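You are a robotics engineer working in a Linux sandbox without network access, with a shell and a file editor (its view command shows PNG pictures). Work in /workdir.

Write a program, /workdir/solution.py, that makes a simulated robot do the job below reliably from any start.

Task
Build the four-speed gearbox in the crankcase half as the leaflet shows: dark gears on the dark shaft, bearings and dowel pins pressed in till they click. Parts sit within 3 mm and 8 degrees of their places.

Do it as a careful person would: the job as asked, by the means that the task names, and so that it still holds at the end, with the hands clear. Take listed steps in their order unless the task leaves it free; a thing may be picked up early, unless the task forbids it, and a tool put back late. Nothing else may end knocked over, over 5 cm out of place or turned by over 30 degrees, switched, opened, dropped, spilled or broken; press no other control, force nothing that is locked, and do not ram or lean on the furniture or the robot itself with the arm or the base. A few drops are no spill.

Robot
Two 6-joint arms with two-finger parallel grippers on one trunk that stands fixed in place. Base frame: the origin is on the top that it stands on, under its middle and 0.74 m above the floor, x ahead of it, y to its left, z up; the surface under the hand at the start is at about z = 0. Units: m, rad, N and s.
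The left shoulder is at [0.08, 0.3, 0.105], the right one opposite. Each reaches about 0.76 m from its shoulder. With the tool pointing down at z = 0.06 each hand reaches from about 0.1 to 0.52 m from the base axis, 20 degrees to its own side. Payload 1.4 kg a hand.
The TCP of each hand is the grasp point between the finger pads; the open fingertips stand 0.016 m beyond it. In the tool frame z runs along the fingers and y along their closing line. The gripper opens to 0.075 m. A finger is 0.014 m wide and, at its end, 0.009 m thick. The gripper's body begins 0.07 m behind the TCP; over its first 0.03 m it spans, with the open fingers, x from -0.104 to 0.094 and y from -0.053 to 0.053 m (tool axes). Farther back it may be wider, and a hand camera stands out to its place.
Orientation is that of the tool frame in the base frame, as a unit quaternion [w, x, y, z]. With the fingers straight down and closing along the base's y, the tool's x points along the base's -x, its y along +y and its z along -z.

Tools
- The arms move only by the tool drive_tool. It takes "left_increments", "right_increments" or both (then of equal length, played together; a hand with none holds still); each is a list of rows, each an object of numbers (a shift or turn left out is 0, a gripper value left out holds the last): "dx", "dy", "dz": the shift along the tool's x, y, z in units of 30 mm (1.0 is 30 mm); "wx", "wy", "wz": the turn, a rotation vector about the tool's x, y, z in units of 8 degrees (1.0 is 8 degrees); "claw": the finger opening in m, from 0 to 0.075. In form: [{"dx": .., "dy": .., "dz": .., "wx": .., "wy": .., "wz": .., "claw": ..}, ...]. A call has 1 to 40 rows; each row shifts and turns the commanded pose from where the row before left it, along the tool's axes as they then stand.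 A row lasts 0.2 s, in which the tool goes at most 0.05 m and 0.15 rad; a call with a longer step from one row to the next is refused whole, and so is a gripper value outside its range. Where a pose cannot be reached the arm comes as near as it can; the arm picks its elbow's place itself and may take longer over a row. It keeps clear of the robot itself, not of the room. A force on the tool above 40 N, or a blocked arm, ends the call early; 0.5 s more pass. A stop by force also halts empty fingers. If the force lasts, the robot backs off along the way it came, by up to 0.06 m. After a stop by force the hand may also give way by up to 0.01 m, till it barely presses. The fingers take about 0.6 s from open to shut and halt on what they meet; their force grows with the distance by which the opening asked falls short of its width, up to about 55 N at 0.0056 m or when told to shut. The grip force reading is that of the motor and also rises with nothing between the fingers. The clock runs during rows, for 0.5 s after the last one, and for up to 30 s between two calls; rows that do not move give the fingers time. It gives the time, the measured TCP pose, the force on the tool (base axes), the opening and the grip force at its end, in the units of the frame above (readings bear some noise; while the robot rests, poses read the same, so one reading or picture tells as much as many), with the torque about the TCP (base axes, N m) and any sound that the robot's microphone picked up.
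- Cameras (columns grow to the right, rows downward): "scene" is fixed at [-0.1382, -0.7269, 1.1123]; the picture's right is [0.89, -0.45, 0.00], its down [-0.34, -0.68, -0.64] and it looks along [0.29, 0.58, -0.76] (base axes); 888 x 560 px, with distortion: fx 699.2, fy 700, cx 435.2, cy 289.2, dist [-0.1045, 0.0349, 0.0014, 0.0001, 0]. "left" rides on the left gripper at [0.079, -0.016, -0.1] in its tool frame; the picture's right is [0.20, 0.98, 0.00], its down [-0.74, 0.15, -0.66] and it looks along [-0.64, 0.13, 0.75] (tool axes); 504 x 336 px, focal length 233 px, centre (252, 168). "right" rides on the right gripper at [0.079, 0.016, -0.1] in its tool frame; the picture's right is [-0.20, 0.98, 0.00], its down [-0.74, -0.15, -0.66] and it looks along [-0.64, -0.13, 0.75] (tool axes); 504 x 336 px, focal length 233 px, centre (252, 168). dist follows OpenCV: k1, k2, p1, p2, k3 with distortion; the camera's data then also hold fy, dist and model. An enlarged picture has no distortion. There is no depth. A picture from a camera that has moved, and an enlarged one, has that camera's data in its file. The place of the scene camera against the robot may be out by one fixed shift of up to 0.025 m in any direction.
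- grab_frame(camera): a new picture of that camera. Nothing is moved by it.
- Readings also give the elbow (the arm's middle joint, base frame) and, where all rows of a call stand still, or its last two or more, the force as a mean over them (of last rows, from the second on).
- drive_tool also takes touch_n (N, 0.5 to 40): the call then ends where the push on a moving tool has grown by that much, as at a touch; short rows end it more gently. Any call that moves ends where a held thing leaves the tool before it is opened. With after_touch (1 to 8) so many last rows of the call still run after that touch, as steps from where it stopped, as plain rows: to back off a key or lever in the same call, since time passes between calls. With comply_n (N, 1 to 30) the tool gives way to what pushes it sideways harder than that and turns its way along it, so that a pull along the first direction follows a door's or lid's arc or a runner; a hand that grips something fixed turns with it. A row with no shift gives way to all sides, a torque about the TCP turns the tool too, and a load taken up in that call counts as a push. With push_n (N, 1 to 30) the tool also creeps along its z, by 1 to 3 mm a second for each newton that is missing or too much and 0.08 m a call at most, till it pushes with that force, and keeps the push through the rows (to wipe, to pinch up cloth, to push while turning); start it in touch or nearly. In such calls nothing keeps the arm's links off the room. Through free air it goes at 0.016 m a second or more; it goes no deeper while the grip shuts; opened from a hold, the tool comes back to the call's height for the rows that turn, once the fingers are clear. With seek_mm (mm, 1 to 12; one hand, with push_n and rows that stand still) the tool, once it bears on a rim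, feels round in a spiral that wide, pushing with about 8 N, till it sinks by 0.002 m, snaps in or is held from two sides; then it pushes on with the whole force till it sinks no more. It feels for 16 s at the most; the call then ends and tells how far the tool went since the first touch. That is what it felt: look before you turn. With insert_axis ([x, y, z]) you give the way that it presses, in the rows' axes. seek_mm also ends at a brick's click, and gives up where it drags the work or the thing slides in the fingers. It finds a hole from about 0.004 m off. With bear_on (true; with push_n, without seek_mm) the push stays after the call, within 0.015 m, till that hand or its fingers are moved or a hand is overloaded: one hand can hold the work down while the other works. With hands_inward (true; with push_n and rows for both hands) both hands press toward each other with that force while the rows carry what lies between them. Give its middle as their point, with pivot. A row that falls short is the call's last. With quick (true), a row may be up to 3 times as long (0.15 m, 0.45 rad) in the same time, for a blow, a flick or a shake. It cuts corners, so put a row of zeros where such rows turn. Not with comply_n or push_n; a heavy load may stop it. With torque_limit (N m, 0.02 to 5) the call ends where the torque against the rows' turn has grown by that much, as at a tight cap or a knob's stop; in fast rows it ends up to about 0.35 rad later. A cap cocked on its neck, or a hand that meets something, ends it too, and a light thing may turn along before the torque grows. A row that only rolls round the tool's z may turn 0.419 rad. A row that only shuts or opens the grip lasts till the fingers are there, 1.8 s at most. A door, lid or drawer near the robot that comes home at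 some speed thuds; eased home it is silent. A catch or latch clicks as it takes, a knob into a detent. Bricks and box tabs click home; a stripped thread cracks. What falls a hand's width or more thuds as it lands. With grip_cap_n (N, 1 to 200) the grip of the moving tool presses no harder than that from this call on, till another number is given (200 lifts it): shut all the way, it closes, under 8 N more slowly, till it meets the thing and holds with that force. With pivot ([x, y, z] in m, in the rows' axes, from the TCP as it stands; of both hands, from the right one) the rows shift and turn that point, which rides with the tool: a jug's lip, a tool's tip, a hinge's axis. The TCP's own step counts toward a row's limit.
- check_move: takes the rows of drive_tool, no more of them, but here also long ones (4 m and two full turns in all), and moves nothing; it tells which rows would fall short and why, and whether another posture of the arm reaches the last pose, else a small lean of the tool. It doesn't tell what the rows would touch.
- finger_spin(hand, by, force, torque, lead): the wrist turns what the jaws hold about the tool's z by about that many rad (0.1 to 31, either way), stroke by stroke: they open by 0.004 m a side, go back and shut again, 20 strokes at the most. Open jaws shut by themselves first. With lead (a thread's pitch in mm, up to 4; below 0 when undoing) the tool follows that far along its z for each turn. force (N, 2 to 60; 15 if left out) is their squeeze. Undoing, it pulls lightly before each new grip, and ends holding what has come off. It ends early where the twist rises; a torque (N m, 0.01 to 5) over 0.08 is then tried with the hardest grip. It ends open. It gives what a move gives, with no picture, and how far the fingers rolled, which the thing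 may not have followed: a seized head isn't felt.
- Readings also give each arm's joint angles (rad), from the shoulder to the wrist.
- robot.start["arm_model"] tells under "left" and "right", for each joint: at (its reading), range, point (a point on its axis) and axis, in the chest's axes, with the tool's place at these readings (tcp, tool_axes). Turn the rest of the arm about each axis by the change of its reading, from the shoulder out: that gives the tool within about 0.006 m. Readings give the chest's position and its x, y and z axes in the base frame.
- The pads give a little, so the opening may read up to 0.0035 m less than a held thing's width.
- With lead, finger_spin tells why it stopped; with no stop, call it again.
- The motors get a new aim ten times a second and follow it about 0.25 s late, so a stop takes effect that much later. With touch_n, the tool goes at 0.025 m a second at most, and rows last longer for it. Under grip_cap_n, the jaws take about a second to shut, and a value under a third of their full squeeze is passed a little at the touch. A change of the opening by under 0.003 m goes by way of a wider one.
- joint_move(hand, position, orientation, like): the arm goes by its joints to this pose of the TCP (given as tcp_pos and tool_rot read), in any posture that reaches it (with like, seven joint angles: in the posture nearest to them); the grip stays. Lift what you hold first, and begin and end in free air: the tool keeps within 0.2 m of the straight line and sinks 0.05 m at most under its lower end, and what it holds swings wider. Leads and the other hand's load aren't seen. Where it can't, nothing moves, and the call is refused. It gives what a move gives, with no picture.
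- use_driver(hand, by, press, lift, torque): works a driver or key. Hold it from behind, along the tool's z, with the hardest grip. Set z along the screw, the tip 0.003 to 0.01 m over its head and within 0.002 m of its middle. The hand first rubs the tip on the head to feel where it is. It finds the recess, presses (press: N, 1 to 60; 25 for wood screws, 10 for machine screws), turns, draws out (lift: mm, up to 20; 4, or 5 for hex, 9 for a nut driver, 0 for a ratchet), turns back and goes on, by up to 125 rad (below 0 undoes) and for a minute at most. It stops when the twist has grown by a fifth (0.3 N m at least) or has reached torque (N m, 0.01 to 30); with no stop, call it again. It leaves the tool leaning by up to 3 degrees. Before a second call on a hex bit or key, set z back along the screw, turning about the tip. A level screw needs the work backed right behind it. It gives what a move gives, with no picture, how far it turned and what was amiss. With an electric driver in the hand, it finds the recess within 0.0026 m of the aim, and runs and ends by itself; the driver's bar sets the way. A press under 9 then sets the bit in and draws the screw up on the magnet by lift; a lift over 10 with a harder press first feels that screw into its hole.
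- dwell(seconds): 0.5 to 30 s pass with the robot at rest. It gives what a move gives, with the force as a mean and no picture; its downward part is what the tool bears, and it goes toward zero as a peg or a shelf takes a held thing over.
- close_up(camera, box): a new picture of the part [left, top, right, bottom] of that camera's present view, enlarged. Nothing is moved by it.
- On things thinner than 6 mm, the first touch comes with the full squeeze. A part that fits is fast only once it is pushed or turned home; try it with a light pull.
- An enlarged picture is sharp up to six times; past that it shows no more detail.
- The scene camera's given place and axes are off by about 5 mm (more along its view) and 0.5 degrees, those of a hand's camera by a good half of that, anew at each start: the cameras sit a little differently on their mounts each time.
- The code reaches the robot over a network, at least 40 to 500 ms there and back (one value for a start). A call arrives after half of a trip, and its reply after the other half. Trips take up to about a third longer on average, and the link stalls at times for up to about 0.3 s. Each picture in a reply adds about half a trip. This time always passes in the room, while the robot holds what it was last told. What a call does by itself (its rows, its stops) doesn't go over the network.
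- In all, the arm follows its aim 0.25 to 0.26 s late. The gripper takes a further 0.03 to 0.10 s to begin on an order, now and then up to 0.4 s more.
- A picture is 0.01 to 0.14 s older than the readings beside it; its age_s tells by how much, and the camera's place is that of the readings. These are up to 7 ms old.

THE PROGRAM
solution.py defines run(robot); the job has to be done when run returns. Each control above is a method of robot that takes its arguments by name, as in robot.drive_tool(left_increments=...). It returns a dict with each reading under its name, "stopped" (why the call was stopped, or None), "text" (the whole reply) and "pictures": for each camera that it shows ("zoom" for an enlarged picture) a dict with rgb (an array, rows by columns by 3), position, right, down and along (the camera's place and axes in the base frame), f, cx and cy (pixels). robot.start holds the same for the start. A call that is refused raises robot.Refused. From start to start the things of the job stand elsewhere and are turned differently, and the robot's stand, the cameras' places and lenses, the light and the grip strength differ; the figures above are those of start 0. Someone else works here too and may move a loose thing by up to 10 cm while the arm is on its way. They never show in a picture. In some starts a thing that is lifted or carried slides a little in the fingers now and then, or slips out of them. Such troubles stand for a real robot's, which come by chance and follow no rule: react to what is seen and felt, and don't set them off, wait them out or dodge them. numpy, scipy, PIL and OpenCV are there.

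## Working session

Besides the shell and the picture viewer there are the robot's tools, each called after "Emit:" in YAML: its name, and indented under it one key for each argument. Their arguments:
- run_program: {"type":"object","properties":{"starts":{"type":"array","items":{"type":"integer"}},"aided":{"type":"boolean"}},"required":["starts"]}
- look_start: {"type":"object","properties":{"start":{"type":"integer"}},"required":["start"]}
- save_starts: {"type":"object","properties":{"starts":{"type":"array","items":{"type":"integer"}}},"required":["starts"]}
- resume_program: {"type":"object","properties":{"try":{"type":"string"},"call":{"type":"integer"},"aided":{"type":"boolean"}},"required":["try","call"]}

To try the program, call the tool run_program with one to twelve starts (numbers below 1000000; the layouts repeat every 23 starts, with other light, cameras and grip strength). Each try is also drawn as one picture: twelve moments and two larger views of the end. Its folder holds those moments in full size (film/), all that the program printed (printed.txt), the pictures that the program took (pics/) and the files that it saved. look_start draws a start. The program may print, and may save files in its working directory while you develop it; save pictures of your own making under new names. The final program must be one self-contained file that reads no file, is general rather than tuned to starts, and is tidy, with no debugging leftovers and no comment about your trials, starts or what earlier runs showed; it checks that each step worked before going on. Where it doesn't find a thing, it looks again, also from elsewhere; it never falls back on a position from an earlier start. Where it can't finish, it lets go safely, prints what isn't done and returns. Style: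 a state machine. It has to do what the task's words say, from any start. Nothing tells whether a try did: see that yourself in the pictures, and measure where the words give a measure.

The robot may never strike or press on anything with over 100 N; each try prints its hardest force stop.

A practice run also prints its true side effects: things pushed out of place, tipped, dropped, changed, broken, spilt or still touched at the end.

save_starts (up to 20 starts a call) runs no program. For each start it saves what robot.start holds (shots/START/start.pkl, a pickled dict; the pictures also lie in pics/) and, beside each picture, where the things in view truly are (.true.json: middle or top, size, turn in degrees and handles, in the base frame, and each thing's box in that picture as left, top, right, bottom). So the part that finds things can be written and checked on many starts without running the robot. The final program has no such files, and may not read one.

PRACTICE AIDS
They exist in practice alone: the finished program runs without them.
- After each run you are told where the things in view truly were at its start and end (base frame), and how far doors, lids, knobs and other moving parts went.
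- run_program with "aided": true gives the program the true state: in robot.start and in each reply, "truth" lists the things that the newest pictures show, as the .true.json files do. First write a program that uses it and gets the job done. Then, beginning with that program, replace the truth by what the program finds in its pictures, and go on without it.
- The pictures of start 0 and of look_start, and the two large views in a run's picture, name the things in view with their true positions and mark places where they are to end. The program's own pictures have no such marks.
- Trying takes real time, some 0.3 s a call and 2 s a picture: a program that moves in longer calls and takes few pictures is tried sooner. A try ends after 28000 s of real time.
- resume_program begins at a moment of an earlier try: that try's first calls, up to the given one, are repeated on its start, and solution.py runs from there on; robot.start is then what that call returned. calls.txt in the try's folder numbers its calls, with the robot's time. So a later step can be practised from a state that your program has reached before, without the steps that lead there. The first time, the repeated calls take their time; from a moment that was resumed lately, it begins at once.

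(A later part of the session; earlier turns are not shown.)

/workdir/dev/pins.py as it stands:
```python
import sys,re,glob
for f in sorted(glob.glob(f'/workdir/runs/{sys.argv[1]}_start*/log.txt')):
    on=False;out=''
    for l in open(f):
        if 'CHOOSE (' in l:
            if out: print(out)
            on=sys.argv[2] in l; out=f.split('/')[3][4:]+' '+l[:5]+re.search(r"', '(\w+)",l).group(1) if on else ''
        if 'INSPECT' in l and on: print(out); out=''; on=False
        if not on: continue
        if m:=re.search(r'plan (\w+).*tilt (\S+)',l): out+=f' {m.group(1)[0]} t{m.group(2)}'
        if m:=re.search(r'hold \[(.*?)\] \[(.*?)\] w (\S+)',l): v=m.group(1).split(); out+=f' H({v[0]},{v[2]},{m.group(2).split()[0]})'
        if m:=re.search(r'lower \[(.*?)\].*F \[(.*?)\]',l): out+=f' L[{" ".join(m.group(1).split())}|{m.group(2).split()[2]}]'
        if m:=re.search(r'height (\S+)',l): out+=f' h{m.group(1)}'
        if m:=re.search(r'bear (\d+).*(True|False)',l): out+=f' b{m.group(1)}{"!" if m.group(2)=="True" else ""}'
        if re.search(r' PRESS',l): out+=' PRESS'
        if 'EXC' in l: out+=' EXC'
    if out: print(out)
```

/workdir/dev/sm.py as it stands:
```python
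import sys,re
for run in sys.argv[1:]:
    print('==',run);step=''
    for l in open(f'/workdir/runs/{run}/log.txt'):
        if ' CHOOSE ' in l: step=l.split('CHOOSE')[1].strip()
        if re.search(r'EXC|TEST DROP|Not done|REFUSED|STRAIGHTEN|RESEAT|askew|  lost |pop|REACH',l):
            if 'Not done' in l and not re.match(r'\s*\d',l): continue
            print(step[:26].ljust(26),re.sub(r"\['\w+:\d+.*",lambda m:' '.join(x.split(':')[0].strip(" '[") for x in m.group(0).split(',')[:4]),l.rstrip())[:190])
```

Emit:
run_program:
  starts: [51,54,55,57,58,61,64,65,68,82,48,50]

```text
start 51: the program ran to its end; ended at 2318 s after 1112 calls; force stops 0; side effects: none; picture: runs/022_start51/film.png
truly, at the start (base frame, m): dark main shaft middle [0.462, -0.058, 0.054], turned -90.0 degrees; bright counter shaft middle [0.462, -0.113, 0.054], turned -90.0 degrees; kick starter shaft middle [0.253, -0.145, 0.055], turned -15.0 degrees; white-ringed bright gear middle [0.125, 0.083, 0.008], turned 61.0 degrees; red-ringed bright gear middle [0.357, 0.317, 0.008], turned 164.0 degrees; red-ringed dark gear middle [0.425, 0.276, 0.008], turned -65.0 degrees; yellow-ringed bright gear middle [0.464, 0.359, 0.008], turned -138.0 degrees; yellow-ringed dark gear middle [0.286, 0.433, 0.008], turned -50.0 degrees; blue-ringed bright gear middle [0.224, 0.12, 0.008], turned 33.0 degrees; spacer ring middle [0.498, -0.294, 0.005], turned 58.0 degrees; bronze bush middle [0.256, -0.004, 0.007], turned -62.0 degrees; spacer ring middle [0.313, -0.052, 0.005], turned 97.0 degrees; bronze bush middle [0.2, -0.181, 0.007], turned 77.0 degrees; shaft bearing middle [0.508, 0.2, 0.005], turned 108.0 degrees; shaft holder middle [0.45, -0.14, 0.008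], turned -90.0 degrees; axle collar middle [0.42, 0.58, 0.01], turned -90.0 degrees
truly, at the end (base frame, m): 
left 0 t 2318.0 real 5045

start 54: the program ran to its end; ended at 1969 s after 788 calls; force stops 0; side effects: none; picture: runs/022_start54/film.png
truly, at the start (base frame, m): dark main shaft middle [0.469, -0.449, 0.054], turned -92.0 degrees; bright counter shaft middle [0.467, -0.504, 0.054], turned -92.0 degrees; shift drum middle [0.323, -0.708, 0.041], turned 63.0 degrees; kick starter shaft middle [0.165, -0.553, 0.055], turned -16.0 degrees; white-ringed bright gear middle [0.448, -0.057, 0.008], turned 139.0 degrees; red-ringed bright gear middle [0.277, -0.072, 0.008], turned 170.0 degrees; red-ringed dark gear middle [0.488, -0.142, 0.008], turned 145.0 degrees; yellow-ringed bright gear middle [0.269, -0.172, 0.008], turned -23.0 degrees; yellow-ringed dark gear middle [0.498, -0.274, 0.008], turned 107.0 degrees; blue-ringed bright gear middle [0.368, 0.108, 0.008], turned -57.0 degrees; blue-ringed dark gear middle [0.125, -0.122, 0.008], turned 121.0 degrees; spacer ring middle [0.488, -0.383, 0.005], turned -9.0 degrees; bronze bush middle [0.246, -0.48, 0.007], turned 108.0 degrees; spacer ring middle [0.314, -0.529, 0.005], turned -65.0 degrees; bronze bush middle [0.272, -0.583, 0.007], turned 98.0 degrees; shaft bearing middle [0.241, -0.672, 0.005], turned 31.0 degrees
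truly, at the end (base frame, m): dark main shaft middle [0.36, -0.258, 0.074], turned -104.0 degrees; bright counter shaft middle [0.36, -0.298, 0.074], turned -129.0 degrees; shift drum middle [0.408, -0.27, 0.067], turned 135.0 degrees; kick starter shaft middle [0.36, -0.345, 0.081], turned 80.0 degrees; white-ringed bright gear middle [0.36, -0.298, 0.043], turned 31.0 degrees; red-ringed bright gear middle [0.36, -0.299, 0.058], turned -154.0 degrees; red-ringed dark gear middle [0.36, -0.258, 0.058], turned 97.0 degrees; yellow-ringed bright gear middle [0.36, -0.299, 0.073], turned 133.0 degrees; yellow-ringed dark gear middle [0.36, -0.257, 0.073], turned -156.0 degrees; blue-ringed bright gear middle [0.36, -0.299, 0.088], turned 171.0 degrees; blue-ringed dark gear middle [0.36, -0.257, 0.088], turned 170.0 degrees; spacer ring middle [0.36, -0.299, 0.1], turned 51.0 degrees; bronze bush middle [0.36, -0.257, 0.112], turned -144.0 degrees; spacer ring middle [0.36, -0.257, 0.1], turned 55.0 degrees; bronze bush middle [0.36, -0.298, 0.112], turned 75.0 degrees; dowel pin middle [0.33, -0.208, 0.052], turned -173.0 degrees
left 0 t 1969.2 real 5051

start 55: the program ran to its end; ended at 666 s after 336 calls; force stops 0; side effects: none; picture: runs/022_start55/film.png
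truly, at the start (base frame, m): dark main shaft middle [0.441, -0.055, 0.054], turned -89.0 degrees; bright counter shaft middle [0.442, -0.11, 0.054], turned -89.0 degrees; shift drum middle [0.186, -0.139, 0.041], turned 171.0 degrees; kick starter shaft middle [0.537, -0.2, 0.055], turned -41.0 degrees; white-ringed bright gear middle [0.306, 0.292, 0.008], turned 63.0 degrees; red-ringed bright gear middle [0.501, 0.145, 0.008], turned 89.0 degrees; red-ringed dark gear middle [0.147, 0.339, 0.008], turned 73.0 degrees; yellow-ringed bright gear middle [0.104, 0.153, 0.008], turned -10.0 degrees; yellow-ringed dark gear middle [0.242, 0.062, 0.008], turned -59.0 degrees; blue-ringed bright gear middle [0.407, 0.431, 0.008], turned 70.0 degrees; blue-ringed dark gear middle [0.274, 0.408, 0.008], turned 112.0 degrees; spacer ring middle [0.476, 0.023, 0.005], turned -74.0 degrees; bronze bush middle [0.237, -0.09, 0.007], turned 84.0 degrees; bronze bush middle [0.224, -0.297, 0.007], turned 84.0 degrees; shaft bearing middle [0.196, 0.243, 0.005], turned 113.0 degrees; dowel pin middle [0.347, -0.218, 0.011], turned -13.0 degrees
truly, at the end (base frame, m): dark main shaft middle [0.36, 0.142, 0.074], turned -92.0 degrees; bright counter shaft middle [0.36, 0.102, 0.074], turned -54.0 degrees; shift drum middle [0.186, -0.139, 0.041], turned 171.0 degrees; kick starter shaft middle [0.36, 0.055, 0.081], turned 7.0 degrees; white-ringed bright gear middle [0.36, 0.101, 0.043], turned 14.0 degrees; red-ringed bright gear middle [0.501, 0.145, 0.008], turned 89.0 degrees; red-ringed dark gear middle [0.36, 0.142, 0.058], turned 98.0 degrees; yellow-ringed bright gear middle [0.104, 0.153, 0.008], turned -10.0 degrees; yellow-ringed dark gear middle [0.242, 0.062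, 0.008], turned -59.0 degrees; blue-ringed bright gear middle [0.407, 0.431, 0.008], turned 70.0 degrees; blue-ringed dark gear middle [0.274, 0.408, 0.008], turned 112.0 degrees; spacer ring middle [0.476, 0.023, 0.005], turned -74.0 degrees; bronze bush middle [0.237, -0.09, 0.007], turned 84.0 degrees; bronze bush middle [0.224, -0.297, 0.007], turned 84.0 degrees; shaft bearing middle [0.36, 0.142, 0.031], turned 17.0 degrees; shaft bearing middle [0.36, 0.102, 0.031], turned -124.0 degrees
left 13 t 665.6 real 2005

start 57: the program ran to its end; ended at 1731 s after 795 calls; force stops 0; side effects: none; picture: runs/022_start57/film.png
truly, at the start (base frame, m): dark main shaft middle [0.468, -0.546, 0.054], turned -87.0 degrees; bright counter shaft middle [0.471, -0.601, 0.054], turned -87.0 degrees; shift drum middle [0.446, -0.79, 0.041], turned -90.0 degrees; kick starter shaft middle [0.289, -0.75, 0.055], turned -115.0 degrees; white-ringed bright gear middle [0.361, -0.011, 0.008], turned -104.0 degrees; red-ringed bright gear middle [0.502, -0.333, 0.008], turned 76.0 degrees; red-ringed dark gear middle [0.322, -0.194, 0.008], turned -136.0 degrees; yellow-ringed bright gear middle [0.489, -0.147, 0.008], turned -12.0 degrees; blue-ringed bright gear middle [0.279, -0.118, 0.008], turned 69.0 degrees; blue-ringed dark gear middle [0.216, -0.272, 0.008], turned 99.0 degrees; spacer ring middle [0.165, -0.646, 0.005], turned 74.0 degrees; bronze bush middle [0.36, -0.645, 0.007], turned -31.0 degrees; spacer ring middle [0.283, -0.821, 0.005], turned -97.0 degrees; bronze bush middle [0.361, -0.57, 0.007], turned -39.0 degrees; shaft bearing middle [0.178, -0.397, 0.005], turned 153.0 degrees; dowel pin middle [0.197, -0.349, 0.011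], turned -40.0 degrees
truly, at the end (base frame, m): dark main shaft middle [0.36, -0.358, 0.074], turned -100.0 degrees; bright counter shaft middle [0.36, -0.399, 0.074], turned -121.0 degrees; shift drum middle [0.408, -0.37, 0.067], turned 15.0 degrees; kick starter shaft middle [0.36, -0.445, 0.081], turned -176.0 degrees; white-ringed bright gear middle [0.36, -0.399, 0.043], turned 159.0 degrees; red-ringed bright gear middle [0.36, -0.399, 0.058], turned -8.0 degrees; red-ringed dark gear middle [0.36, -0.358, 0.058], turned -65.0 degrees; yellow-ringed bright gear middle [0.36, -0.399, 0.073], turned -73.0 degrees; yellow-ringed dark gear middle [0.36, -0.358, 0.073], turned -4.0 degrees; blue-ringed bright gear middle [0.359, -0.399, 0.088], turned -51.0 degrees; blue-ringed dark gear middle [0.36, -0.358, 0.088], turned -177.0 degrees; spacer ring middle [0.36, -0.357, 0.1], turned -165.0 degrees; bronze bush middle [0.36, -0.358, 0.112], turned 113.0 degrees; spacer ring middle [0.359, -0.399, 0.1], turned -109.0 degrees; bronze bush middle [0.36, -0.399, 0.112], turned -111.0 degrees; dowel pin middle [0.33, -0.308, 0.052], turned 55.0 degrees
left 0 t 1730.9 real 4332

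start 58: the program ran to its end; ended at 1450 s after 705 calls; force stops 0; side effects: none; picture: runs/022_start58/film.png
truly, at the start (base frame, m): dark main shaft middle [0.462, -0.058, 0.054], turned -90.0 degrees; bright counter shaft middle [0.462, -0.113, 0.054], turned -90.0 degrees; shift drum middle [0.434, -0.308, 0.016], turned 176.0 degrees; kick starter shaft middle [0.086, -0.008, 0.055], turned -114.0 degrees; white-ringed bright gear middle [0.295, 0.321, 0.008], turned 155.0 degrees; red-ringed bright gear middle [0.499, 0.364, 0.008], turned 155.0 degrees; red-ringed dark gear middle [0.398, 0.405, 0.008], turned 45.0 degrees; yellow-ringed bright gear middle [0.484, 0.525, 0.008], turned 131.0 degrees; yellow-ringed dark gear middle [0.2, 0.032, 0.008], turned 53.0 degrees; blue-ringed bright gear middle [0.43, 0.315, 0.008], turned 90.0 degrees; blue-ringed dark gear middle [0.15, 0.379, 0.008], turned -95.0 degrees; spacer ring middle [0.543, -0.178, 0.005], turned 95.0 degrees; bronze bush middle [0.518, -0.285, 0.007], turned -10.0 degrees; spacer ring middle [0.245, -0.043, 0.005], turned -102.0 degrees; bronze bush middle [0.592, -0.241, 0.007], turned 65.0 degrees; shaft bearing middle [0.332, -0.283, 0.005], turned -69.0 degrees
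truly, at the end (base frame, m): dark main shaft middle [0.36, 0.142, 0.074], turned -78.0 degrees; bright counter shaft middle [0.36, 0.102, 0.074], turned -43.0 degrees; shift drum middle [0.408, 0.13, 0.067], turned -5.0 degrees; kick starter shaft middle [0.36, 0.055, 0.081], turned 54.0 degrees; white-ringed bright gear middle [0.36, 0.102, 0.043], turned 107.0 degrees; red-ringed bright gear middle [0.36, 0.101, 0.058], turned 48.0 degrees; red-ringed dark gear middle [0.36, 0.142, 0.058], turned -50.0 degrees; yellow-ringed bright gear middle [0.36, 0.101, 0.073], turned 23.0 degrees; yellow-ringed dark gear middle [0.36, 0.142, 0.073], turned 42.0 degrees; blue-ringed bright gear middle [0.36, 0.101, 0.088], turned 18.0 degrees; blue-ringed dark gear middle [0.36, 0.142, 0.088], turned 13.0 degrees; spacer ring middle [0.36, 0.101, 0.1], turned 142.0 degrees; bronze bush middle [0.36, 0.102, 0.112], turned 86.0 degrees; spacer ring middle [0.36, 0.142, 0.1], turned -101.0 degrees; bronze bush middle [0.36, 0.143, 0.112], turned 137.0 degrees; dowel pin middle [0.33, 0.192, 0.052], turned 53.0 degrees
left 0 t 1450.2 real 3734

start 61: the program ran to its end; ended at 3082 s after 793 calls; force stops 0; side effects: none; picture: runs/022_start61/film.png
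truly, at the start (base frame, m): dark main shaft middle [0.449, -0.455, 0.054], turned -93.0 degrees; bright counter shaft middle [0.447, -0.51, 0.054], turned -93.0 degrees; shift drum middle [0.586, -0.571, 0.041], turned 151.0 degrees; kick starter shaft middle [0.156, -0.44, 0.055], turned -165.0 degrees; white-ringed bright gear middle [0.432, -0.107, 0.008], turned -149.0 degrees; red-ringed bright gear middle [0.185, -0.099, 0.008], turned 172.0 degrees; red-ringed dark gear middle [0.311, -0.003, 0.008], turned 161.0 degrees; yellow-ringed bright gear middle [0.196, -0.225, 0.008], turned 173.0 degrees; yellow-ringed dark gear middle [0.243, 0.031, 0.008], turned 104.0 degrees; blue-ringed bright gear middle [0.476, 0.121, 0.008], turned -173.0 degrees; blue-ringed dark gear middle [0.457, 0.015, 0.008], turned 38.0 degrees; spacer ring middle [0.266, -0.567, 0.005], turned -53.0 degrees; bronze bush middle [0.287, -0.684, 0.007], turned -43.0 degrees; spacer ring middle [0.205, -0.314, 0.005], turned 92.0 degrees; bronze bush middle [0.217, -0.634, 0.007], turned -110.0 degrees; shaft bearing middle [0.344, -0.492, 0.005], turned -167.0 degrees
truly, at the end (base frame, m): dark main shaft middle [0.36, -0.258, 0.074], turned -116.0 degrees; bright counter shaft middle [0.36, -0.298, 0.074], turned -105.0 degrees; shift drum middle [0.625, -0.556, 0.016], turned 21.0 degrees; kick starter shaft middle [0.36, -0.345, 0.081], turned -56.0 degrees; white-ringed bright gear middle [0.36, -0.298, 0.043], turned 140.0 degrees; red-ringed bright gear middle [0.36, -0.299, 0.058], turned -152.0 degrees; red-ringed dark gear middle [0.36, -0.258, 0.058], turned -151.0 degrees; yellow-ringed bright gear middle [0.36, -0.299, 0.073], turned 102.0 degrees; yellow-ringed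 dark gear middle [0.36, -0.258, 0.073], turned 140.0 degrees; blue-ringed bright gear middle [0.36, -0.298, 0.088], turned 56.0 degrees; blue-ringed dark gear middle [0.36, -0.257, 0.088], turned 74.0 degrees; spacer ring middle [0.36, -0.258, 0.1], turned 68.0 degrees; bronze bush middle [0.36, -0.298, 0.112], turned 102.0 degrees; spacer ring middle [0.36, -0.298, 0.1], turned -137.0 degrees; bronze bush middle [0.36, -0.257, 0.112], turned 23.0 degrees; shaft bearing middle [0.36, -0.258, 0.031], turned -154.0 degrees
left 3 t 3082.1 real 6818

start 64: the program ran to its end; ended at 1409 s after 703 calls; force stops 0; side effects: none; picture: runs/022_start64/film.png
truly, at the start (base frame, m): dark main shaft middle [0.376, -0.598, 0.054], turned -87.0 degrees; bright counter shaft middle [0.378, -0.653, 0.054], turned -87.0 degrees; shift drum middle [0.478, -0.68, 0.041], turned 40.0 degrees; kick starter shaft middle [0.213, -0.803, 0.055], turned 67.0 degrees; white-ringed bright gear middle [0.456, -0.094, 0.008], turned 147.0 degrees; red-ringed bright gear middle [0.312, -0.102, 0.008], turned 87.0 degrees; red-ringed dark gear middle [0.257, -0.217, 0.008], turned -44.0 degrees; yellow-ringed bright gear middle [0.408, -0.199, 0.008], turned -22.0 degrees; blue-ringed dark gear middle [0.187, -0.335, 0.008], turned -119.0 degrees; spacer ring middle [0.171, -0.452, 0.005], turned -145.0 degrees; bronze bush middle [0.226, -0.42, 0.007], turned 6.0 degrees; spacer ring middle [0.267, -0.543, 0.005], turned 56.0 degrees; bronze bush middle [0.193, -0.515, 0.007], turned -123.0 degrees; shaft bearing middle [0.273, -0.644, 0.005], turned 47.0 degrees; dowel pin middle [0.517, -0.384, 0.011], turned 133.0 degrees; shaft bearing middle [0.232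, -0.707, 0.005], turned -79.0 degrees
truly, at the end (base frame, m): dark main shaft middle [0.36, -0.358, 0.074], turned -41.0 degrees; bright counter shaft middle [0.36, -0.398, 0.074], turned -98.0 degrees; shift drum middle [0.408, -0.37, 0.067], turned 112.0 degrees; kick starter shaft middle [0.36, -0.445, 0.081], turned 153.0 degrees; white-ringed bright gear middle [0.36, -0.398, 0.043], turned 75.0 degrees; red-ringed bright gear middle [0.36, -0.398, 0.058], turned 136.0 degrees; red-ringed dark gear middle [0.36, -0.358, 0.058], turned 25.0 degrees; yellow-ringed bright gear middle [0.36, -0.398, 0.073], turned -118.0 degrees; yellow-ringed dark gear middle [0.36, -0.358, 0.073], turned -142.0 degrees; blue-ringed bright gear middle [0.36, -0.399, 0.088], turned 98.0 degrees; blue-ringed dark gear middle [0.36, -0.357, 0.088], turned 25.0 degrees; spacer ring middle [0.36, -0.358, 0.1], turned -1.0 degrees; bronze bush middle [0.36, -0.399, 0.112], turned -7.0 degrees; spacer ring middle [0.36, -0.399, 0.1], turned 8.0 degrees; bronze bush middle [0.36, -0.358, 0.112], turned -146.0 degrees; dowel pin middle [0.33, -0.308, 0.052], turned -179.0 degrees
left 0 t 1409.1 real 3324

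start 65: the program ran to its end; ended at 2151 s after 835 calls; force stops 0; side effects: none; picture: runs/022_start65/film.png
truly, at the start (base frame, m): bright counter shaft middle [0.469, -0.108, 0.054], turned -83.0 degrees; shift drum middle [0.495, 0.072, 0.041], turned 122.0 degrees; white-ringed bright gear middle [0.134, 0.079, 0.008], turned -30.0 degrees; red-ringed bright gear middle [0.564, 0.484, 0.008], turned -22.0 degrees; red-ringed dark gear middle [0.532, 0.36, 0.008], turned -14.0 degrees; yellow-ringed bright gear middle [0.358, 0.307, 0.008], turned -156.0 degrees; yellow-ringed dark gear middle [0.449, 0.288, 0.008], turned 129.0 degrees; blue-ringed bright gear middle [0.427, 0.372, 0.008], turned 72.0 degrees; blue-ringed dark gear middle [0.216, 0.357, 0.008], turned -10.0 degrees; spacer ring middle [0.254, 0.075, 0.005], turned -144.0 degrees; bronze bush middle [0.327, -0.053, 0.007], turned 171.0 degrees; spacer ring middle [0.124, -0.168, 0.005], turned -125.0 degrees; bronze bush middle [0.218, -0.019, 0.007], turned -136.0 degrees; shaft bearing middle [0.327, -0.233, 0.005], turned -7.0 degrees; dowel pin middle [0.408, -0.288, 0.011], turned -174.0 degrees; shaft bearing middle [0.207, -0.093, 0.005], turned -150.0 degrees
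truly, at the end (base frame, m): dark main shaft middle [0.36, 0.142, 0.074], turned -70.0 degrees; bright counter shaft middle [0.36, 0.102, 0.074], turned -46.0 degrees; shift drum middle [0.408, 0.13, 0.067], turned 158.0 degrees; kick starter shaft middle [0.36, 0.055, 0.081], turned 169.0 degrees; yellow-ringed dark gear middle [0.36, 0.142, 0.073], turned 44.0 degrees; blue-ringed bright gear middle [0.36, 0.102, 0.088], turned -36.0 degrees; blue-ringed dark gear middle [0.36, 0.142, 0.088], turned -154.0 degrees; spacer ring middle [0.36, 0.142, 0.1], turned 132.0 degrees; bronze bush middle [0.36, 0.142, 0.112], turned 147.0 degrees; spacer ring middle [0.36, 0.101, 0.1], turned -90.0 degrees; bronze bush middle [0.36, 0.102, 0.112], turned -171.0 degrees; dowel pin middle [0.33, 0.192, 0.052], turned -61.0 degrees; cush bush middle [0.26, 0.61, 0.012], turned -90.0 degrees; cush bush middle [0.33, 0.61, 0.012], turned -90.0 degrees; axle collar middle [0.42, 0.58, 0.01], turned -90.0 degrees; cush bush middle [0.26, 0.675, 0.012], turned -90.0 degrees
left 1 t 2150.7 real 4851

start 68: the program ran to its end; ended at 1689 s after 805 calls; force stops 0; side effects: none; picture: runs/022_start68/film.png
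truly, at the start (base frame, m): dark main shaft middle [0.484, -0.071, 0.054], turned -91.0 degrees; bright counter shaft middle [0.483, -0.126, 0.054], turned -91.0 degrees; shift drum middle [0.187, 0.05, 0.041], turned 66.0 degrees; kick starter shaft middle [0.245, -0.299, 0.055], turned -126.0 degrees; white-ringed bright gear middle [0.283, 0.464, 0.008], turned 77.0 degrees; red-ringed bright gear middle [0.152, 0.227, 0.008], turned -136.0 degrees; red-ringed dark gear middle [0.384, 0.388, 0.008], turned 111.0 degrees; yellow-ringed bright gear middle [0.257, 0.107, 0.008], turned -8.0 degrees; yellow-ringed dark gear middle [0.353, 0.298, 0.008], turned 102.0 degrees; blue-ringed bright gear middle [0.252, 0.307, 0.008], turned -93.0 degrees; blue-ringed dark gear middle [0.468, 0.418, 0.008], turned 47.0 degrees; spacer ring middle [0.258, -0.043, 0.005], turned -63.0 degrees; bronze bush middle [0.067, -0.137, 0.007], turned -29.0 degrees; spacer ring middle [0.514, 0.056, 0.005], turned -170.0 degrees; bronze bush middle [0.161, -0.102, 0.007], turned -73.0 degrees; shaft bearing middle [0.427, 0.275, 0.005], turned 80.0 degrees
truly, at the end (base frame, m): dark main shaft middle [0.36, 0.142, 0.074], turned -79.0 degrees; bright counter shaft middle [0.36, 0.102, 0.074], turned -44.0 degrees; shift drum middle [0.408, 0.13, 0.067], turned 103.0 degrees; kick starter shaft middle [0.36, 0.055, 0.081], turned -53.0 degrees; white-ringed bright gear middle [0.36, 0.101, 0.043], turned -7.0 degrees; red-ringed bright gear middle [0.36, 0.102, 0.058], turned 151.0 degrees; red-ringed dark gear middle [0.36, 0.142, 0.058], turned 16.0 degrees; yellow-ringed bright gear middle [0.36, 0.102, 0.073], turned -91.0 degrees; yellow-ringed dark gear middle [0.36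, 0.142, 0.073], turned 19.0 degrees; blue-ringed bright gear middle [0.359, 0.102, 0.088], turned 160.0 degrees; blue-ringed dark gear middle [0.36, 0.142, 0.088], turned -49.0 degrees; spacer ring middle [0.36, 0.142, 0.1], turned -50.0 degrees; bronze bush middle [0.36, 0.102, 0.112], turned -137.0 degrees; spacer ring middle [0.36, 0.102, 0.1], turned 107.0 degrees; bronze bush middle [0.36, 0.142, 0.112], turned -144.0 degrees; shaft bearing middle [0.36, 0.142, 0.031], turned 9.0 degrees
left 0 t 1688.8 real 3881

start 82: the program ran to its end; ended at 1838 s after 690 calls; force stops 0; side effects: none; picture: runs/022_start82/film.png
truly, at the start (base frame, m): dark main shaft middle [0.44, -0.45, 0.054], turned -81.0 degrees; bright counter shaft middle [0.448, -0.504, 0.054], turned -81.0 degrees; shift drum middle [0.249, -0.547, 0.041], turned -168.0 degrees; kick starter shaft middle [0.328, -0.706, 0.055], turned -78.0 degrees; white-ringed bright gear middle [0.157, 0.052, 0.008], turned 64.0 degrees; red-ringed bright gear middle [0.296, -0.133, 0.008], turned -21.0 degrees; red-ringed dark gear middle [0.408, -0.109, 0.008], turned -108.0 degrees; yellow-ringed dark gear middle [0.065, -0.1, 0.008], turned 167.0 degrees; blue-ringed bright gear middle [0.35, -0.023, 0.008], turned -71.0 degrees; blue-ringed dark gear middle [0.211, -0.223, 0.008], turned 77.0 degrees; spacer ring middle [0.525, -0.69, 0.005], turned 20.0 degrees; bronze bush middle [0.182, -0.543, 0.007], turned -169.0 degrees; spacer ring middle [0.339, -0.503, 0.005], turned -21.0 degrees; bronze bush middle [0.138, -0.353, 0.007], turned -108.0 degrees; shaft bearing middle [0.562, -0.487, 0.005], turned -98.0 degrees; dowel pin middle [0.258, -0.631, 0.011],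 turned -34.0 degrees
truly, at the end (base frame, m): dark main shaft middle [0.36, -0.258, 0.074], turned -105.0 degrees; bright counter shaft middle [0.36, -0.298, 0.074], turned -118.0 degrees; shift drum middle [0.408, -0.27, 0.067], turned -108.0 degrees; kick starter shaft middle [0.36, -0.345, 0.081], turned -6.0 degrees; white-ringed bright gear middle [0.36, -0.298, 0.043], turned -68.0 degrees; red-ringed bright gear middle [0.36, -0.298, 0.058], turned -9.0 degrees; red-ringed dark gear middle [0.36, -0.258, 0.058], turned -48.0 degrees; yellow-ringed bright gear middle [0.36, -0.298, 0.073], turned 55.0 degrees; yellow-ringed dark gear middle [0.36, -0.258, 0.073], turned -108.0 degrees; blue-ringed bright gear middle [0.36, -0.298, 0.088], turned 157.0 degrees; blue-ringed dark gear middle [0.36, -0.257, 0.088], turned 149.0 degrees; spacer ring middle [0.36, -0.298, 0.1], turned -15.0 degrees; bronze bush middle [0.36, -0.257, 0.112], turned 36.0 degrees; spacer ring middle [0.36, -0.257, 0.1], turned 64.0 degrees; bronze bush middle [0.36, -0.298, 0.112], turned 144.0 degrees; shaft bearing middle [0.36, -0.258, 0.031], turned 137.0 degrees
left 0 t 1838.0 real 4719

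start 48: the program ran to its end; ended at 1542 s after 737 calls; force stops 0; side effects: none; picture: runs/022_start48/film.png
truly, at the start (base frame, m): dark main shaft middle [0.444, -0.455, 0.054], turned -88.0 degrees; bright counter shaft middle [0.446, -0.51, 0.054], turned -88.0 degrees; shift drum middle [0.219, -0.521, 0.041], turned 49.0 degrees; kick starter shaft middle [0.385, -0.704, 0.055], turned 8.0 degrees; white-ringed bright gear middle [0.167, -0.051, 0.008], turned -150.0 degrees; red-ringed bright gear middle [0.298, 0.084, 0.008], turned 122.0 degrees; red-ringed dark gear middle [0.389, -0.103, 0.008], turned 167.0 degrees; yellow-ringed bright gear middle [0.458, -0.095, 0.008], turned -120.0 degrees; yellow-ringed dark gear middle [0.326, -0.073, 0.008], turned -33.0 degrees; blue-ringed bright gear middle [0.222, -0.275, 0.008], turned 25.0 degrees; blue-ringed dark gear middle [0.213, -0.151, 0.008], turned 86.0 degrees; spacer ring middle [0.266, -0.34, 0.005], turned 173.0 degrees; bronze bush middle [0.234, -0.425, 0.007], turned -176.0 degrees; spacer ring middle [0.535, -0.679, 0.005], turned -105.0 degrees; bronze bush middle [0.126, -0.424, 0.007], turned 70.0 degrees; shaft bearing middle [0.246, -0.211, 0.005], turned 117.0 degrees
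truly, at the end (base frame, m): dark main shaft middle [0.36, -0.258, 0.074], turned -100.0 degrees; bright counter shaft middle [0.36, -0.298, 0.074], turned -132.0 degrees; shift drum middle [0.408, -0.27, 0.067], turned 109.0 degrees; kick starter shaft middle [0.36, -0.345, 0.081], turned 68.0 degrees; white-ringed bright gear middle [0.36, -0.299, 0.043], turned 102.0 degrees; red-ringed bright gear middle [0.36, -0.298, 0.058], turned 122.0 degrees; red-ringed dark gear middle [0.36, -0.258, 0.058], turned -157.0 degrees; yellow-ringed bright gear middle [0.36, -0.298, 0.073], turned -60.0 degrees; yellow-ringed dark gear middle [0.36, -0.258, 0.073], turned -9.0 degrees; blue-ringed bright gear middle [0.36, -0.298, 0.088], turned 97.0 degrees; blue-ringed dark gear middle [0.36, -0.258, 0.088], turned 122.0 degrees; spacer ring middle [0.36, -0.258, 0.1], turned -127.0 degrees; bronze bush middle [0.36, -0.257, 0.112], turned -79.0 degrees; spacer ring middle [0.36, -0.298, 0.1], turned -141.0 degrees; bronze bush middle [0.36, -0.298, 0.112], turned 23.0 degrees; dowel pin middle [0.41, -0.366, 0.052], turned 95.0 degrees
left 0 t 1542.0 real 3909

start 50: the program ran to its end; ended at 1290 s after 698 calls; force stops 0; side effects: none; picture: runs/022_start50/film.png
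truly, at the start (base frame, m): dark main shaft middle [0.476, -0.053, 0.054], turned -89.0 degrees; bright counter shaft middle [0.477, -0.108, 0.054], turned -89.0 degrees; shift drum middle [0.119, -0.101, 0.041], turned -146.0 degrees; kick starter shaft middle [0.581, -0.193, 0.055], turned -110.0 degrees; white-ringed bright gear middle [0.409, 0.305, 0.008], turned -2.0 degrees; red-ringed bright gear middle [0.217, 0.245, 0.008], turned -157.0 degrees; red-ringed dark gear middle [0.329, 0.335, 0.008], turned 62.0 degrees; yellow-ringed bright gear middle [0.236, 0.368, 0.008], turned 105.0 degrees; yellow-ringed dark gear middle [0.292, -0.043, 0.008], turned 16.0 degrees; blue-ringed bright gear middle [0.411, 0.454, 0.008], turned -55.0 degrees; blue-ringed dark gear middle [0.409, 0.382, 0.008], turned 68.0 degrees; spacer ring middle [0.203, 0.022, 0.005], turned -148.0 degrees; bronze bush middle [0.376, -0.137, 0.007], turned 28.0 degrees; spacer ring middle [0.21, -0.195, 0.005], turned 159.0 degrees; bronze bush middle [0.663, -0.238, 0.007], turned -107.0 degrees; shaft bearing middle [0.224, 0.153, 0.005], turned 92.0 degrees
truly, at the end (base frame, m): dark main shaft middle [0.36, 0.142, 0.074], turned -89.0 degrees; bright counter shaft middle [0.36, 0.102, 0.074], turned -53.0 degrees; shift drum middle [0.408, 0.13, 0.067], turned -146.0 degrees; kick starter shaft middle [0.36, 0.055, 0.081], turned -62.0 degrees; white-ringed bright gear middle [0.36, 0.102, 0.043], turned -2.0 degrees; red-ringed bright gear middle [0.36, 0.101, 0.058], turned 119.0 degrees; red-ringed dark gear middle [0.36, 0.142, 0.058], turned -34.0 degrees; yellow-ringed bright gear middle [0.36, 0.101, 0.073], turned -27.0 degrees; yellow-ringed dark gear middle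 [0.36, 0.142, 0.073], turned 16.0 degrees; blue-ringed bright gear middle [0.36, 0.101, 0.088], turned -163.0 degrees; blue-ringed dark gear middle [0.36, 0.142, 0.088], turned -75.0 degrees; spacer ring middle [0.36, 0.142, 0.1], turned -172.0 degrees; bronze bush middle [0.36, 0.142, 0.112], turned -8.0 degrees; spacer ring middle [0.36, 0.102, 0.1], turned 172.0 degrees; bronze bush middle [0.36, 0.102, 0.112], turned -46.0 degrees; shaft bearing middle [0.36, 0.142, 0.031], turned 93.0 degrees
left 0 t 1290.3 real 3130
```

```bash
cd /workdir; python3 dev/pins.py 022 dowel | cut -c1-250; python3 dev/sm.py runs/022_start* 2>&1 | cut -c1-200 | head -120
```

```text
start48  649 near r t15.0 H(4.8,29.4,-14.7) H(4.9,29.5,-14.7) L[0.2 0.2 -4.1|0.9] h5.9 b10! h-0.0
start48  673 far r t-22.0 H(-6.9,29.7,20.9) H(-10.1,45.6,20.9) EXC H(-10.1,45.6,20.9)
start48  701 far r t10.0 H(2.5,29.9,-9.3) H(2.5,29.9,-9.3) L[-0.4 -0.4 -2.4|1.3] L[0.4 -0.8 -7.2|0.4] h2.8 b10! h0.0
start50  629 near l t15.0 H(5.2,30.,-14.3) H(5.1,30.,-14.3) L[0.8 0.4 -6.5|0.6] h3.5 b10! h0.3
start50  655 far r t20.0 H(6.4,30.5,-19.1) H(6.3,30.5,-19.1) L[0.1 -0.2 -1.8|2.1] L[-0.2 -0.3 -2.|1.3] L[0.1 -0.9 -2.4|1.6] L[0.4 -0.8 3.3|-0.9] h13.3 L[-0.5 -1.2 -2.7|0.9] h7.3 b10! h0.8
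start51  859 near l t25.0 H(9.9,31.1,-25.) H(9.9,31.1,-25.) L[-0.6 -0.3 -4.1|3.] h5.9 b10 b16 b22 b27 h3.3 PRESS L[-1.1 1.8 -1.9|0.] b10 b16 b22 b27
start51  946 near l t34.0 H(14.3,30.5,-31.2) H(14.3,30.5,-31.2) L[-0. -0.6 -2.3|4.3] L[1.7 -1.1 6.4|-0.4] h16.4 L[-0.7 -0.4 -2.9|4.6] h7.1 b10 b16 b22 b27 h-1.1 PRESS L[-0.4 1.3 1.3|0.9] b10!
start51 1001 far l t-31.3 H(-4.6,28.,29.3)
start51 1029 far l t5.0 H(1.2,27.9,-4.3) H(1.3,28.,-4.3) L[-1. -1. -7.9|0.7] h2.1 b10! h1.6
start54  599 near r t15.0 H(4.2,30.1,-14.5) H(4.3,30.1,-14.5) L[0.5 0.1 -7.9|0.2] h2.1 b10! h-0.3
start54  628 far r t52.0 EXC
start54  641 far l t-46.0
start54  641 far l t-46.0
start54  641 far
start54  680 far r t47.0 EXC
start54  693 far l t-46.0
start54  693 far l t-46.0
start54  693 far
start54  734 far r t47.0 H(15.2,26.6,-41.4)
start54  754 far r t-5.0 H(-1.6,30.4,5.3) H(-1.5,30.4,5.3) L[-0.8 1.8 -2.8|2.1] h7.2 b10! h0.9
start57  724 near r t10.0 H(2.6,29.9,-8.3) H(2.8,30.,-8.3) L[0.2 0.8 -8.6|-0.2] h1.4 b10! h-0.5
start57  750 far
start57  759 far r t5.0 H(0.7,30.6,-4.5) H(0.7,30.6,-4.5) L[-0.3 1. -5.8|0.] h4.2 b10! h0.4
start58  644 near l t15.0 H(3.2,30.3,-13.7) H(3.1,30.2,-13.7) L[0.4 -0.1 -7.7|0.8] h2.3 b10! h0.1
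start58  669 far l t-10.0 H(-0.7,27.3,9.1) H(-0.8,27.2,9.1) L[-0.7 -0.7 -6.1|-0.7] h3.9 h3.0
start64  607 near r t20.0 H(5.7,29.8,-19.1) H(5.9,29.9,-19.1) L[-0.6 -0.2 -2.2|5.2] L[3.1 0.4 7.|0.3] h17.0 L[1.4 1. -6.5|0.3] h3.5 b10! h-0.7
start64  641 far r t34.0 H(13.9,32.,-32.4)
start64  666 far r t-5.0 H(-2.5,29.5,5.2) H(-2.4,29.6,5.2) L[-0.5 0.5 -3.5|2.3] h6.5 b10! h0.5
start65  683 near r t5.0 H(0.8,30.4,-4.3)
start65  702 near l t15.0 H(2.8,29.6,-13.8) H(2.9,29.7,-13.8) L[0.1 -0.5 -6.3|-0.9] h3.7 b10! h-0.6
start65  732 far
start68  618 near l t15.0 H(2.8,29.6,-14.2) H(2.8,29.6,-14.2) L[0.7 -0. -8.6|-0.2] h1.4 b10! h0.0
start68  646 far r t20.0 H(5.8,29.6,-19.6) H(5.7,29.5,-19.6) L[0.3 -1. -2.|-0.1] L[0.1 -1.7 -4.9|1.7] h5.1 L[0.7 1.6 4.7|-0.5] h14.7 L[-1.5 -0.1 -2.9|0.6] h7.1 L[1.2 1.7 4.9|-1.1] h14.9 L[-0.5 -0.3 -4.3|1.] h5.7 L[-1.3 1.6 3.8|-0.8] h32.7 H(5.7,29.5,
start82  597 near r t15.0 H(3.9,29.2,-14.5) H(4.,29.2,-14.5) L[0.5 -0.8 -5.8|-0.5] h4.2 b10! h-0.1
start82  625 far r t-5.0 H(-1.6,25.9,5.5) H(-1.7,25.8,5.5) L[1.1 -0.7 2.5|5.4] L[0.6 -0.8 4.6|-0.6] h14.6 L[1. 0. 1.7|5.1] L[1. -0.4 3.9|-0.5] h13.9 L[1.1 0.4 1.5|5.3] L[1.6 0.7 5.8|-0.9] h33.2 H(-1.7,25.8,5.5) L[0.1 0. 1.7|5.3] L[0.2 0.2 4.1|-0.5] h
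== runs/022_start48
Traceback (most recent call last):
  File "/workdir/dev/sm.py", line 4, in <module>
    for l in open(f'/workdir/runs/{run}/log.txt'):
             ~~~~^^^^^^^^^^^^^^^^^^^^^^^^^^^^^^^^
FileNotFoundError: [Errno 2] No such file or directory: '/workdir/runs/runs/022_start48/log.txt'
```

```bash
cd /workdir; python3 dev/pins.py 022 dowel | grep "start68  646\|start82  625" | cut -c240-1200; python3 dev/sm.py $(ls runs | grep 022_) 2>&1 | cut -c1-190 | head -150
```

```text
H(5.7,29.5,-19.6) L[-0.6 -1.2 -4.5|1.8] h5.5 L[-0.2 0.5 6.5|-0.3] h16.5 L[0.5 -0.4 -3.9|1.6] h6.1 L[2.4 2.9 2.4|-0.7] h12.4 L[-1.2 -0.5 -3.9|1.6] h6.1 L[0.1 0.2 6.|0.] h32.7 H(5.6,29.5,-19.6) L[1. -1.1 -2.6|0.5] h7.4 L[1.5 -0.2 2.1|-1.4] h12.1 L[-1.3 0.4 -4.5|0.2] h5.5 L[-1.2 1.9 5.4|-0.8] h15.4 L[-0. 0.2 -2.2|0.5] L[0. 0.6 -4.2|2.9] h5.8 L[0.8 1.8 3.4|-1.2] h29.4 H(5.6,29.5,-19.6) L[0.4 -0.6 -4.1|-0.1] h5.9 L[1.9 -0.2 4.3|0.5] h14.3 L[-0.6 0.1 -3.7|1.] h6.3 L[-0.9 1.9 4.9|-1.3] h14.9 L[0.9 -0.2 -4.9|0.8] h5.1 h4.2 PRESS L[-0.5 1.1 2.7|0.] b10!
4.1|-0.5] h14.1 L[-0.7 -0.1 -6.3|0.9] h3.7 h4.3
== 022_start48
('counter shaft', 'counter  167  425.7   EXC Interrupted('stopped in row 8 (right hand): the held thing left the tool; the commanded pose is now the measured one') carry travel follow follow
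('counter shaft', 'counter  183  507.4   lost counter shaft []
('spacer ring', 'counter')  529 1153.0   EXC Interrupted('stopped in row 40 (right hand): the held thing left the tool; the commanded pose is now the measured one') set_down travel follow fo
('spacer ring', 'counter')  535 1162.0   lost spacer ring []
('dowel pin', 'far pin')    691 1449.2   EXC Unseen('the part in the fingers') carry sight_held
                            736 1532.2   askew bronze bush [-0.3  0.5  0. ]
== 022_start50
                            697 1280.0   askew shift drum [0.2 0.9 0. ]
== 022_start51
('bearing', 'main')          84  316.1   lost bearing []
('blue dark gear', 'main')  445 1010.8   EXC Interrupted("the grip is not the part's width") grasp
('blue dark gear', 'main')  455 1053.0 REFUSED joint_move it found no way there; nothing moved
('blue dark gear', 'main')  458 1056.0 REFUSED joint_move it found no way there; nothing moved
('blue dark gear', 'main')  459 1057.3 REFUSED joint_move it found no way there; nothing moved
('blue dark gear', 'main')  460 1058.7 REFUSED joint_move it found no way there; nothing moved
('blue dark gear', 'main')  461 1060.1 REFUSED joint_move it found no way there; nothing moved
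('blue dark gear', 'main')  462 1061.4 REFUSED joint_move it found no way there; nothing moved
('blue dark gear', 'main')  463 1062.8 REFUSED joint_move it found no way there; nothing moved
('dowel pin', 'near pin')   946 1974.1   lost dowel pin []
                           1065 2249.8   askew bronze bush [-0.7 -2.8  0. ]
                           1065 2249.8 STRAIGHTEN
                           1084 2278.7   askew bronze bush [ 0.1 -1.7  0. ]
                           1084 2278.7 STRAIGHTEN
                           1104 2308.7   askew bronze bush [-0.2 -1.4  0. ]
== 022_start54
                             90  586.6   lost bearing []
('bearing', 'main')          97  599.7   EXC Unseen('the part between the fingers') grasp
('bearing', 'counter')      145  670.9   EXC Unseen('the part between the fingers') grasp
('dowel pin', 'far pin')    637 1455.1   EXC Interrupted('something holds the hand back') grasp centre centre nudge
('dowel pin', 'far pin')    680 1633.9   lost dowel pin []
('dowel pin', 'far pin')    689 1675.6   EXC Interrupted('something holds the hand back') grasp centre centre nudge
('dowel pin', 'far pin')    734 1854.3   lost dowel pin []
                            787 1961.3   askew bronze bush [-0.6  0.2  0. ]
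== 022_start55
('red dark gear', 'main')   297  601.0     . drive l 16  p [360.5 135.2  80.5] F [-0.3  1.2  4.8] w 20.5 0.1  {'heard': 'pop'}
('red dark gear', 'main')   327  649.3     . drive l 4  p [361.1 133.6  73.7] F [-0.3 -0.4 16. ] w 20.9 1.8  {'heard': 'pop'}
('red dark gear', 'main')   336  665.6 Not done: red dark gear (main) is not in place.
== 022_start57
('bearing', 'main')          52  237.5   EXC Unseen('the part between the fingers') grasp
('counter shaft', 'counter  178  423.5   EXC Interrupted('the part has slipped out') grasp rise follow follow
('counter shaft', 'counter  184  430.9   lost counter shaft []
('kick shaft', 'kick')      257  553.0   EXC Interrupted('stopped in row 12 (right hand): the held thing left the tool; the commanded pose is now the measured one') carry travel follow follo
('kick shaft', 'kick')      264  561.1   lost kick shaft []
('shift drum', 'drum')      652 1228.3   EXC Interrupted('stopped in row 25 (right hand): the held thing left the tool; the commanded pose is now the measured one') carry travel follow follo
('shift drum', 'drum')      674 1433.3   lost shift drum []
('dowel pin', 'far pin')    759 1612.8   lost dowel pin []
                            794 1721.3   askew bronze bush [-0.9  0.   0. ]
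== 022_start58
                             49  330.5   lost bearing []
                            704 1441.9   askew shift drum [ 0.9 -0.   0. ]
== 022_start61
                             54  381.3   lost bearing []
('bearing', 'counter')      109  543.4   lost bearing []
('bearing', 'counter')      124  629.8   EXC Interrupted('something holds the hand back') grasp line line follow
('bearing', 'counter')      130  660.0   EXC Interrupted('something holds the hand back') approach travel follow follow
('shift drum', 'drum')      636 1757.2   lost shift drum []
('shift drum', 'drum')      674 2131.7   lost shift drum []
('shift drum', 'drum')      792 3077.0   lost shift drum []
('shift drum', 'drum')      793 3082.1 Not done: shift drum (drum) is not in place.
== 022_start64
                            702 1398.7   askew shift drum [0.6 0.1 0. ]
== 022_start65
                            137  537.8   lost bearing []
('red dark gear', 'main')   336  883.2   lost red dark gear []
('dowel pin', 'far pin')    834 2140.0   lost dowel pin []
('dowel pin', 'far pin')    835 2150.7 Not done: dowel pin (far pin) is not in place.
== 022_start68
                             68  362.2   lost bearing []
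                            804 1677.5   askew shift drum [0.1 1.  0. ]
== 022_start82
                             66  708.0   lost bearing []
                            689 1827.8   askew shift drum [0.5 0.4 0. ]
```

```bash
cd /workdir; for s in 58 82; do grep -n "heard" runs/022_start$s/log.txt | cut -c1-140; done; sed -n '/ 275 /,$p' runs/022_start55/log.txt | cut -c1-190 | tail -90
```

```text
74:  83  416.2     . drive l 4  p [359.8 138.9  51.3] F [-0.8  0.8  9.1] w 12.0 0.1  {'heard': 'snap'}
117: 130  487.7     . drive r 4  p [363.3 102.9  53.3] F [-0.1  0.  11.3] w 11.8 0.0  {'heard': 'snap'}
719: 663 1367.1     . drive l 4  p [330.6 188.   70.2] F [-1.  -1.1  8.4] w 8.3 51.2  {'heard': 'snap'}
751: 692 1429.8     . drive l 3  p [412.4  31.3  70.8] F [ 3.8 -1.5  2.3] w 8.6 50.6  {'heard': 'snap'}
75:  98  791.6     . drive r 4  p [ 359.3 -258.6   50.4] F [ 0.2 -0.7 10.7] w 11.9 0.0  {'heard': 'snap'}
116: 137  873.4     . drive r 4  p [ 361.  -298.    49.6] F [ 0.3 -1.1 10.1] w 11.7 0.1  {'heard': 'snap'}
680: 619 1723.6     . drive r 4  p [ 330.4 -205.1   69.7] F [0.  0.8 9.4] w 8.3 52.6  {'heard': 'snap'}
753: 677 1814.9     . drive r 6  p [ 411.1 -365.7   69.6] F [-2.3 -0.3  0.9] w 8.0 53.3  {'heard': 'snap'}
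```

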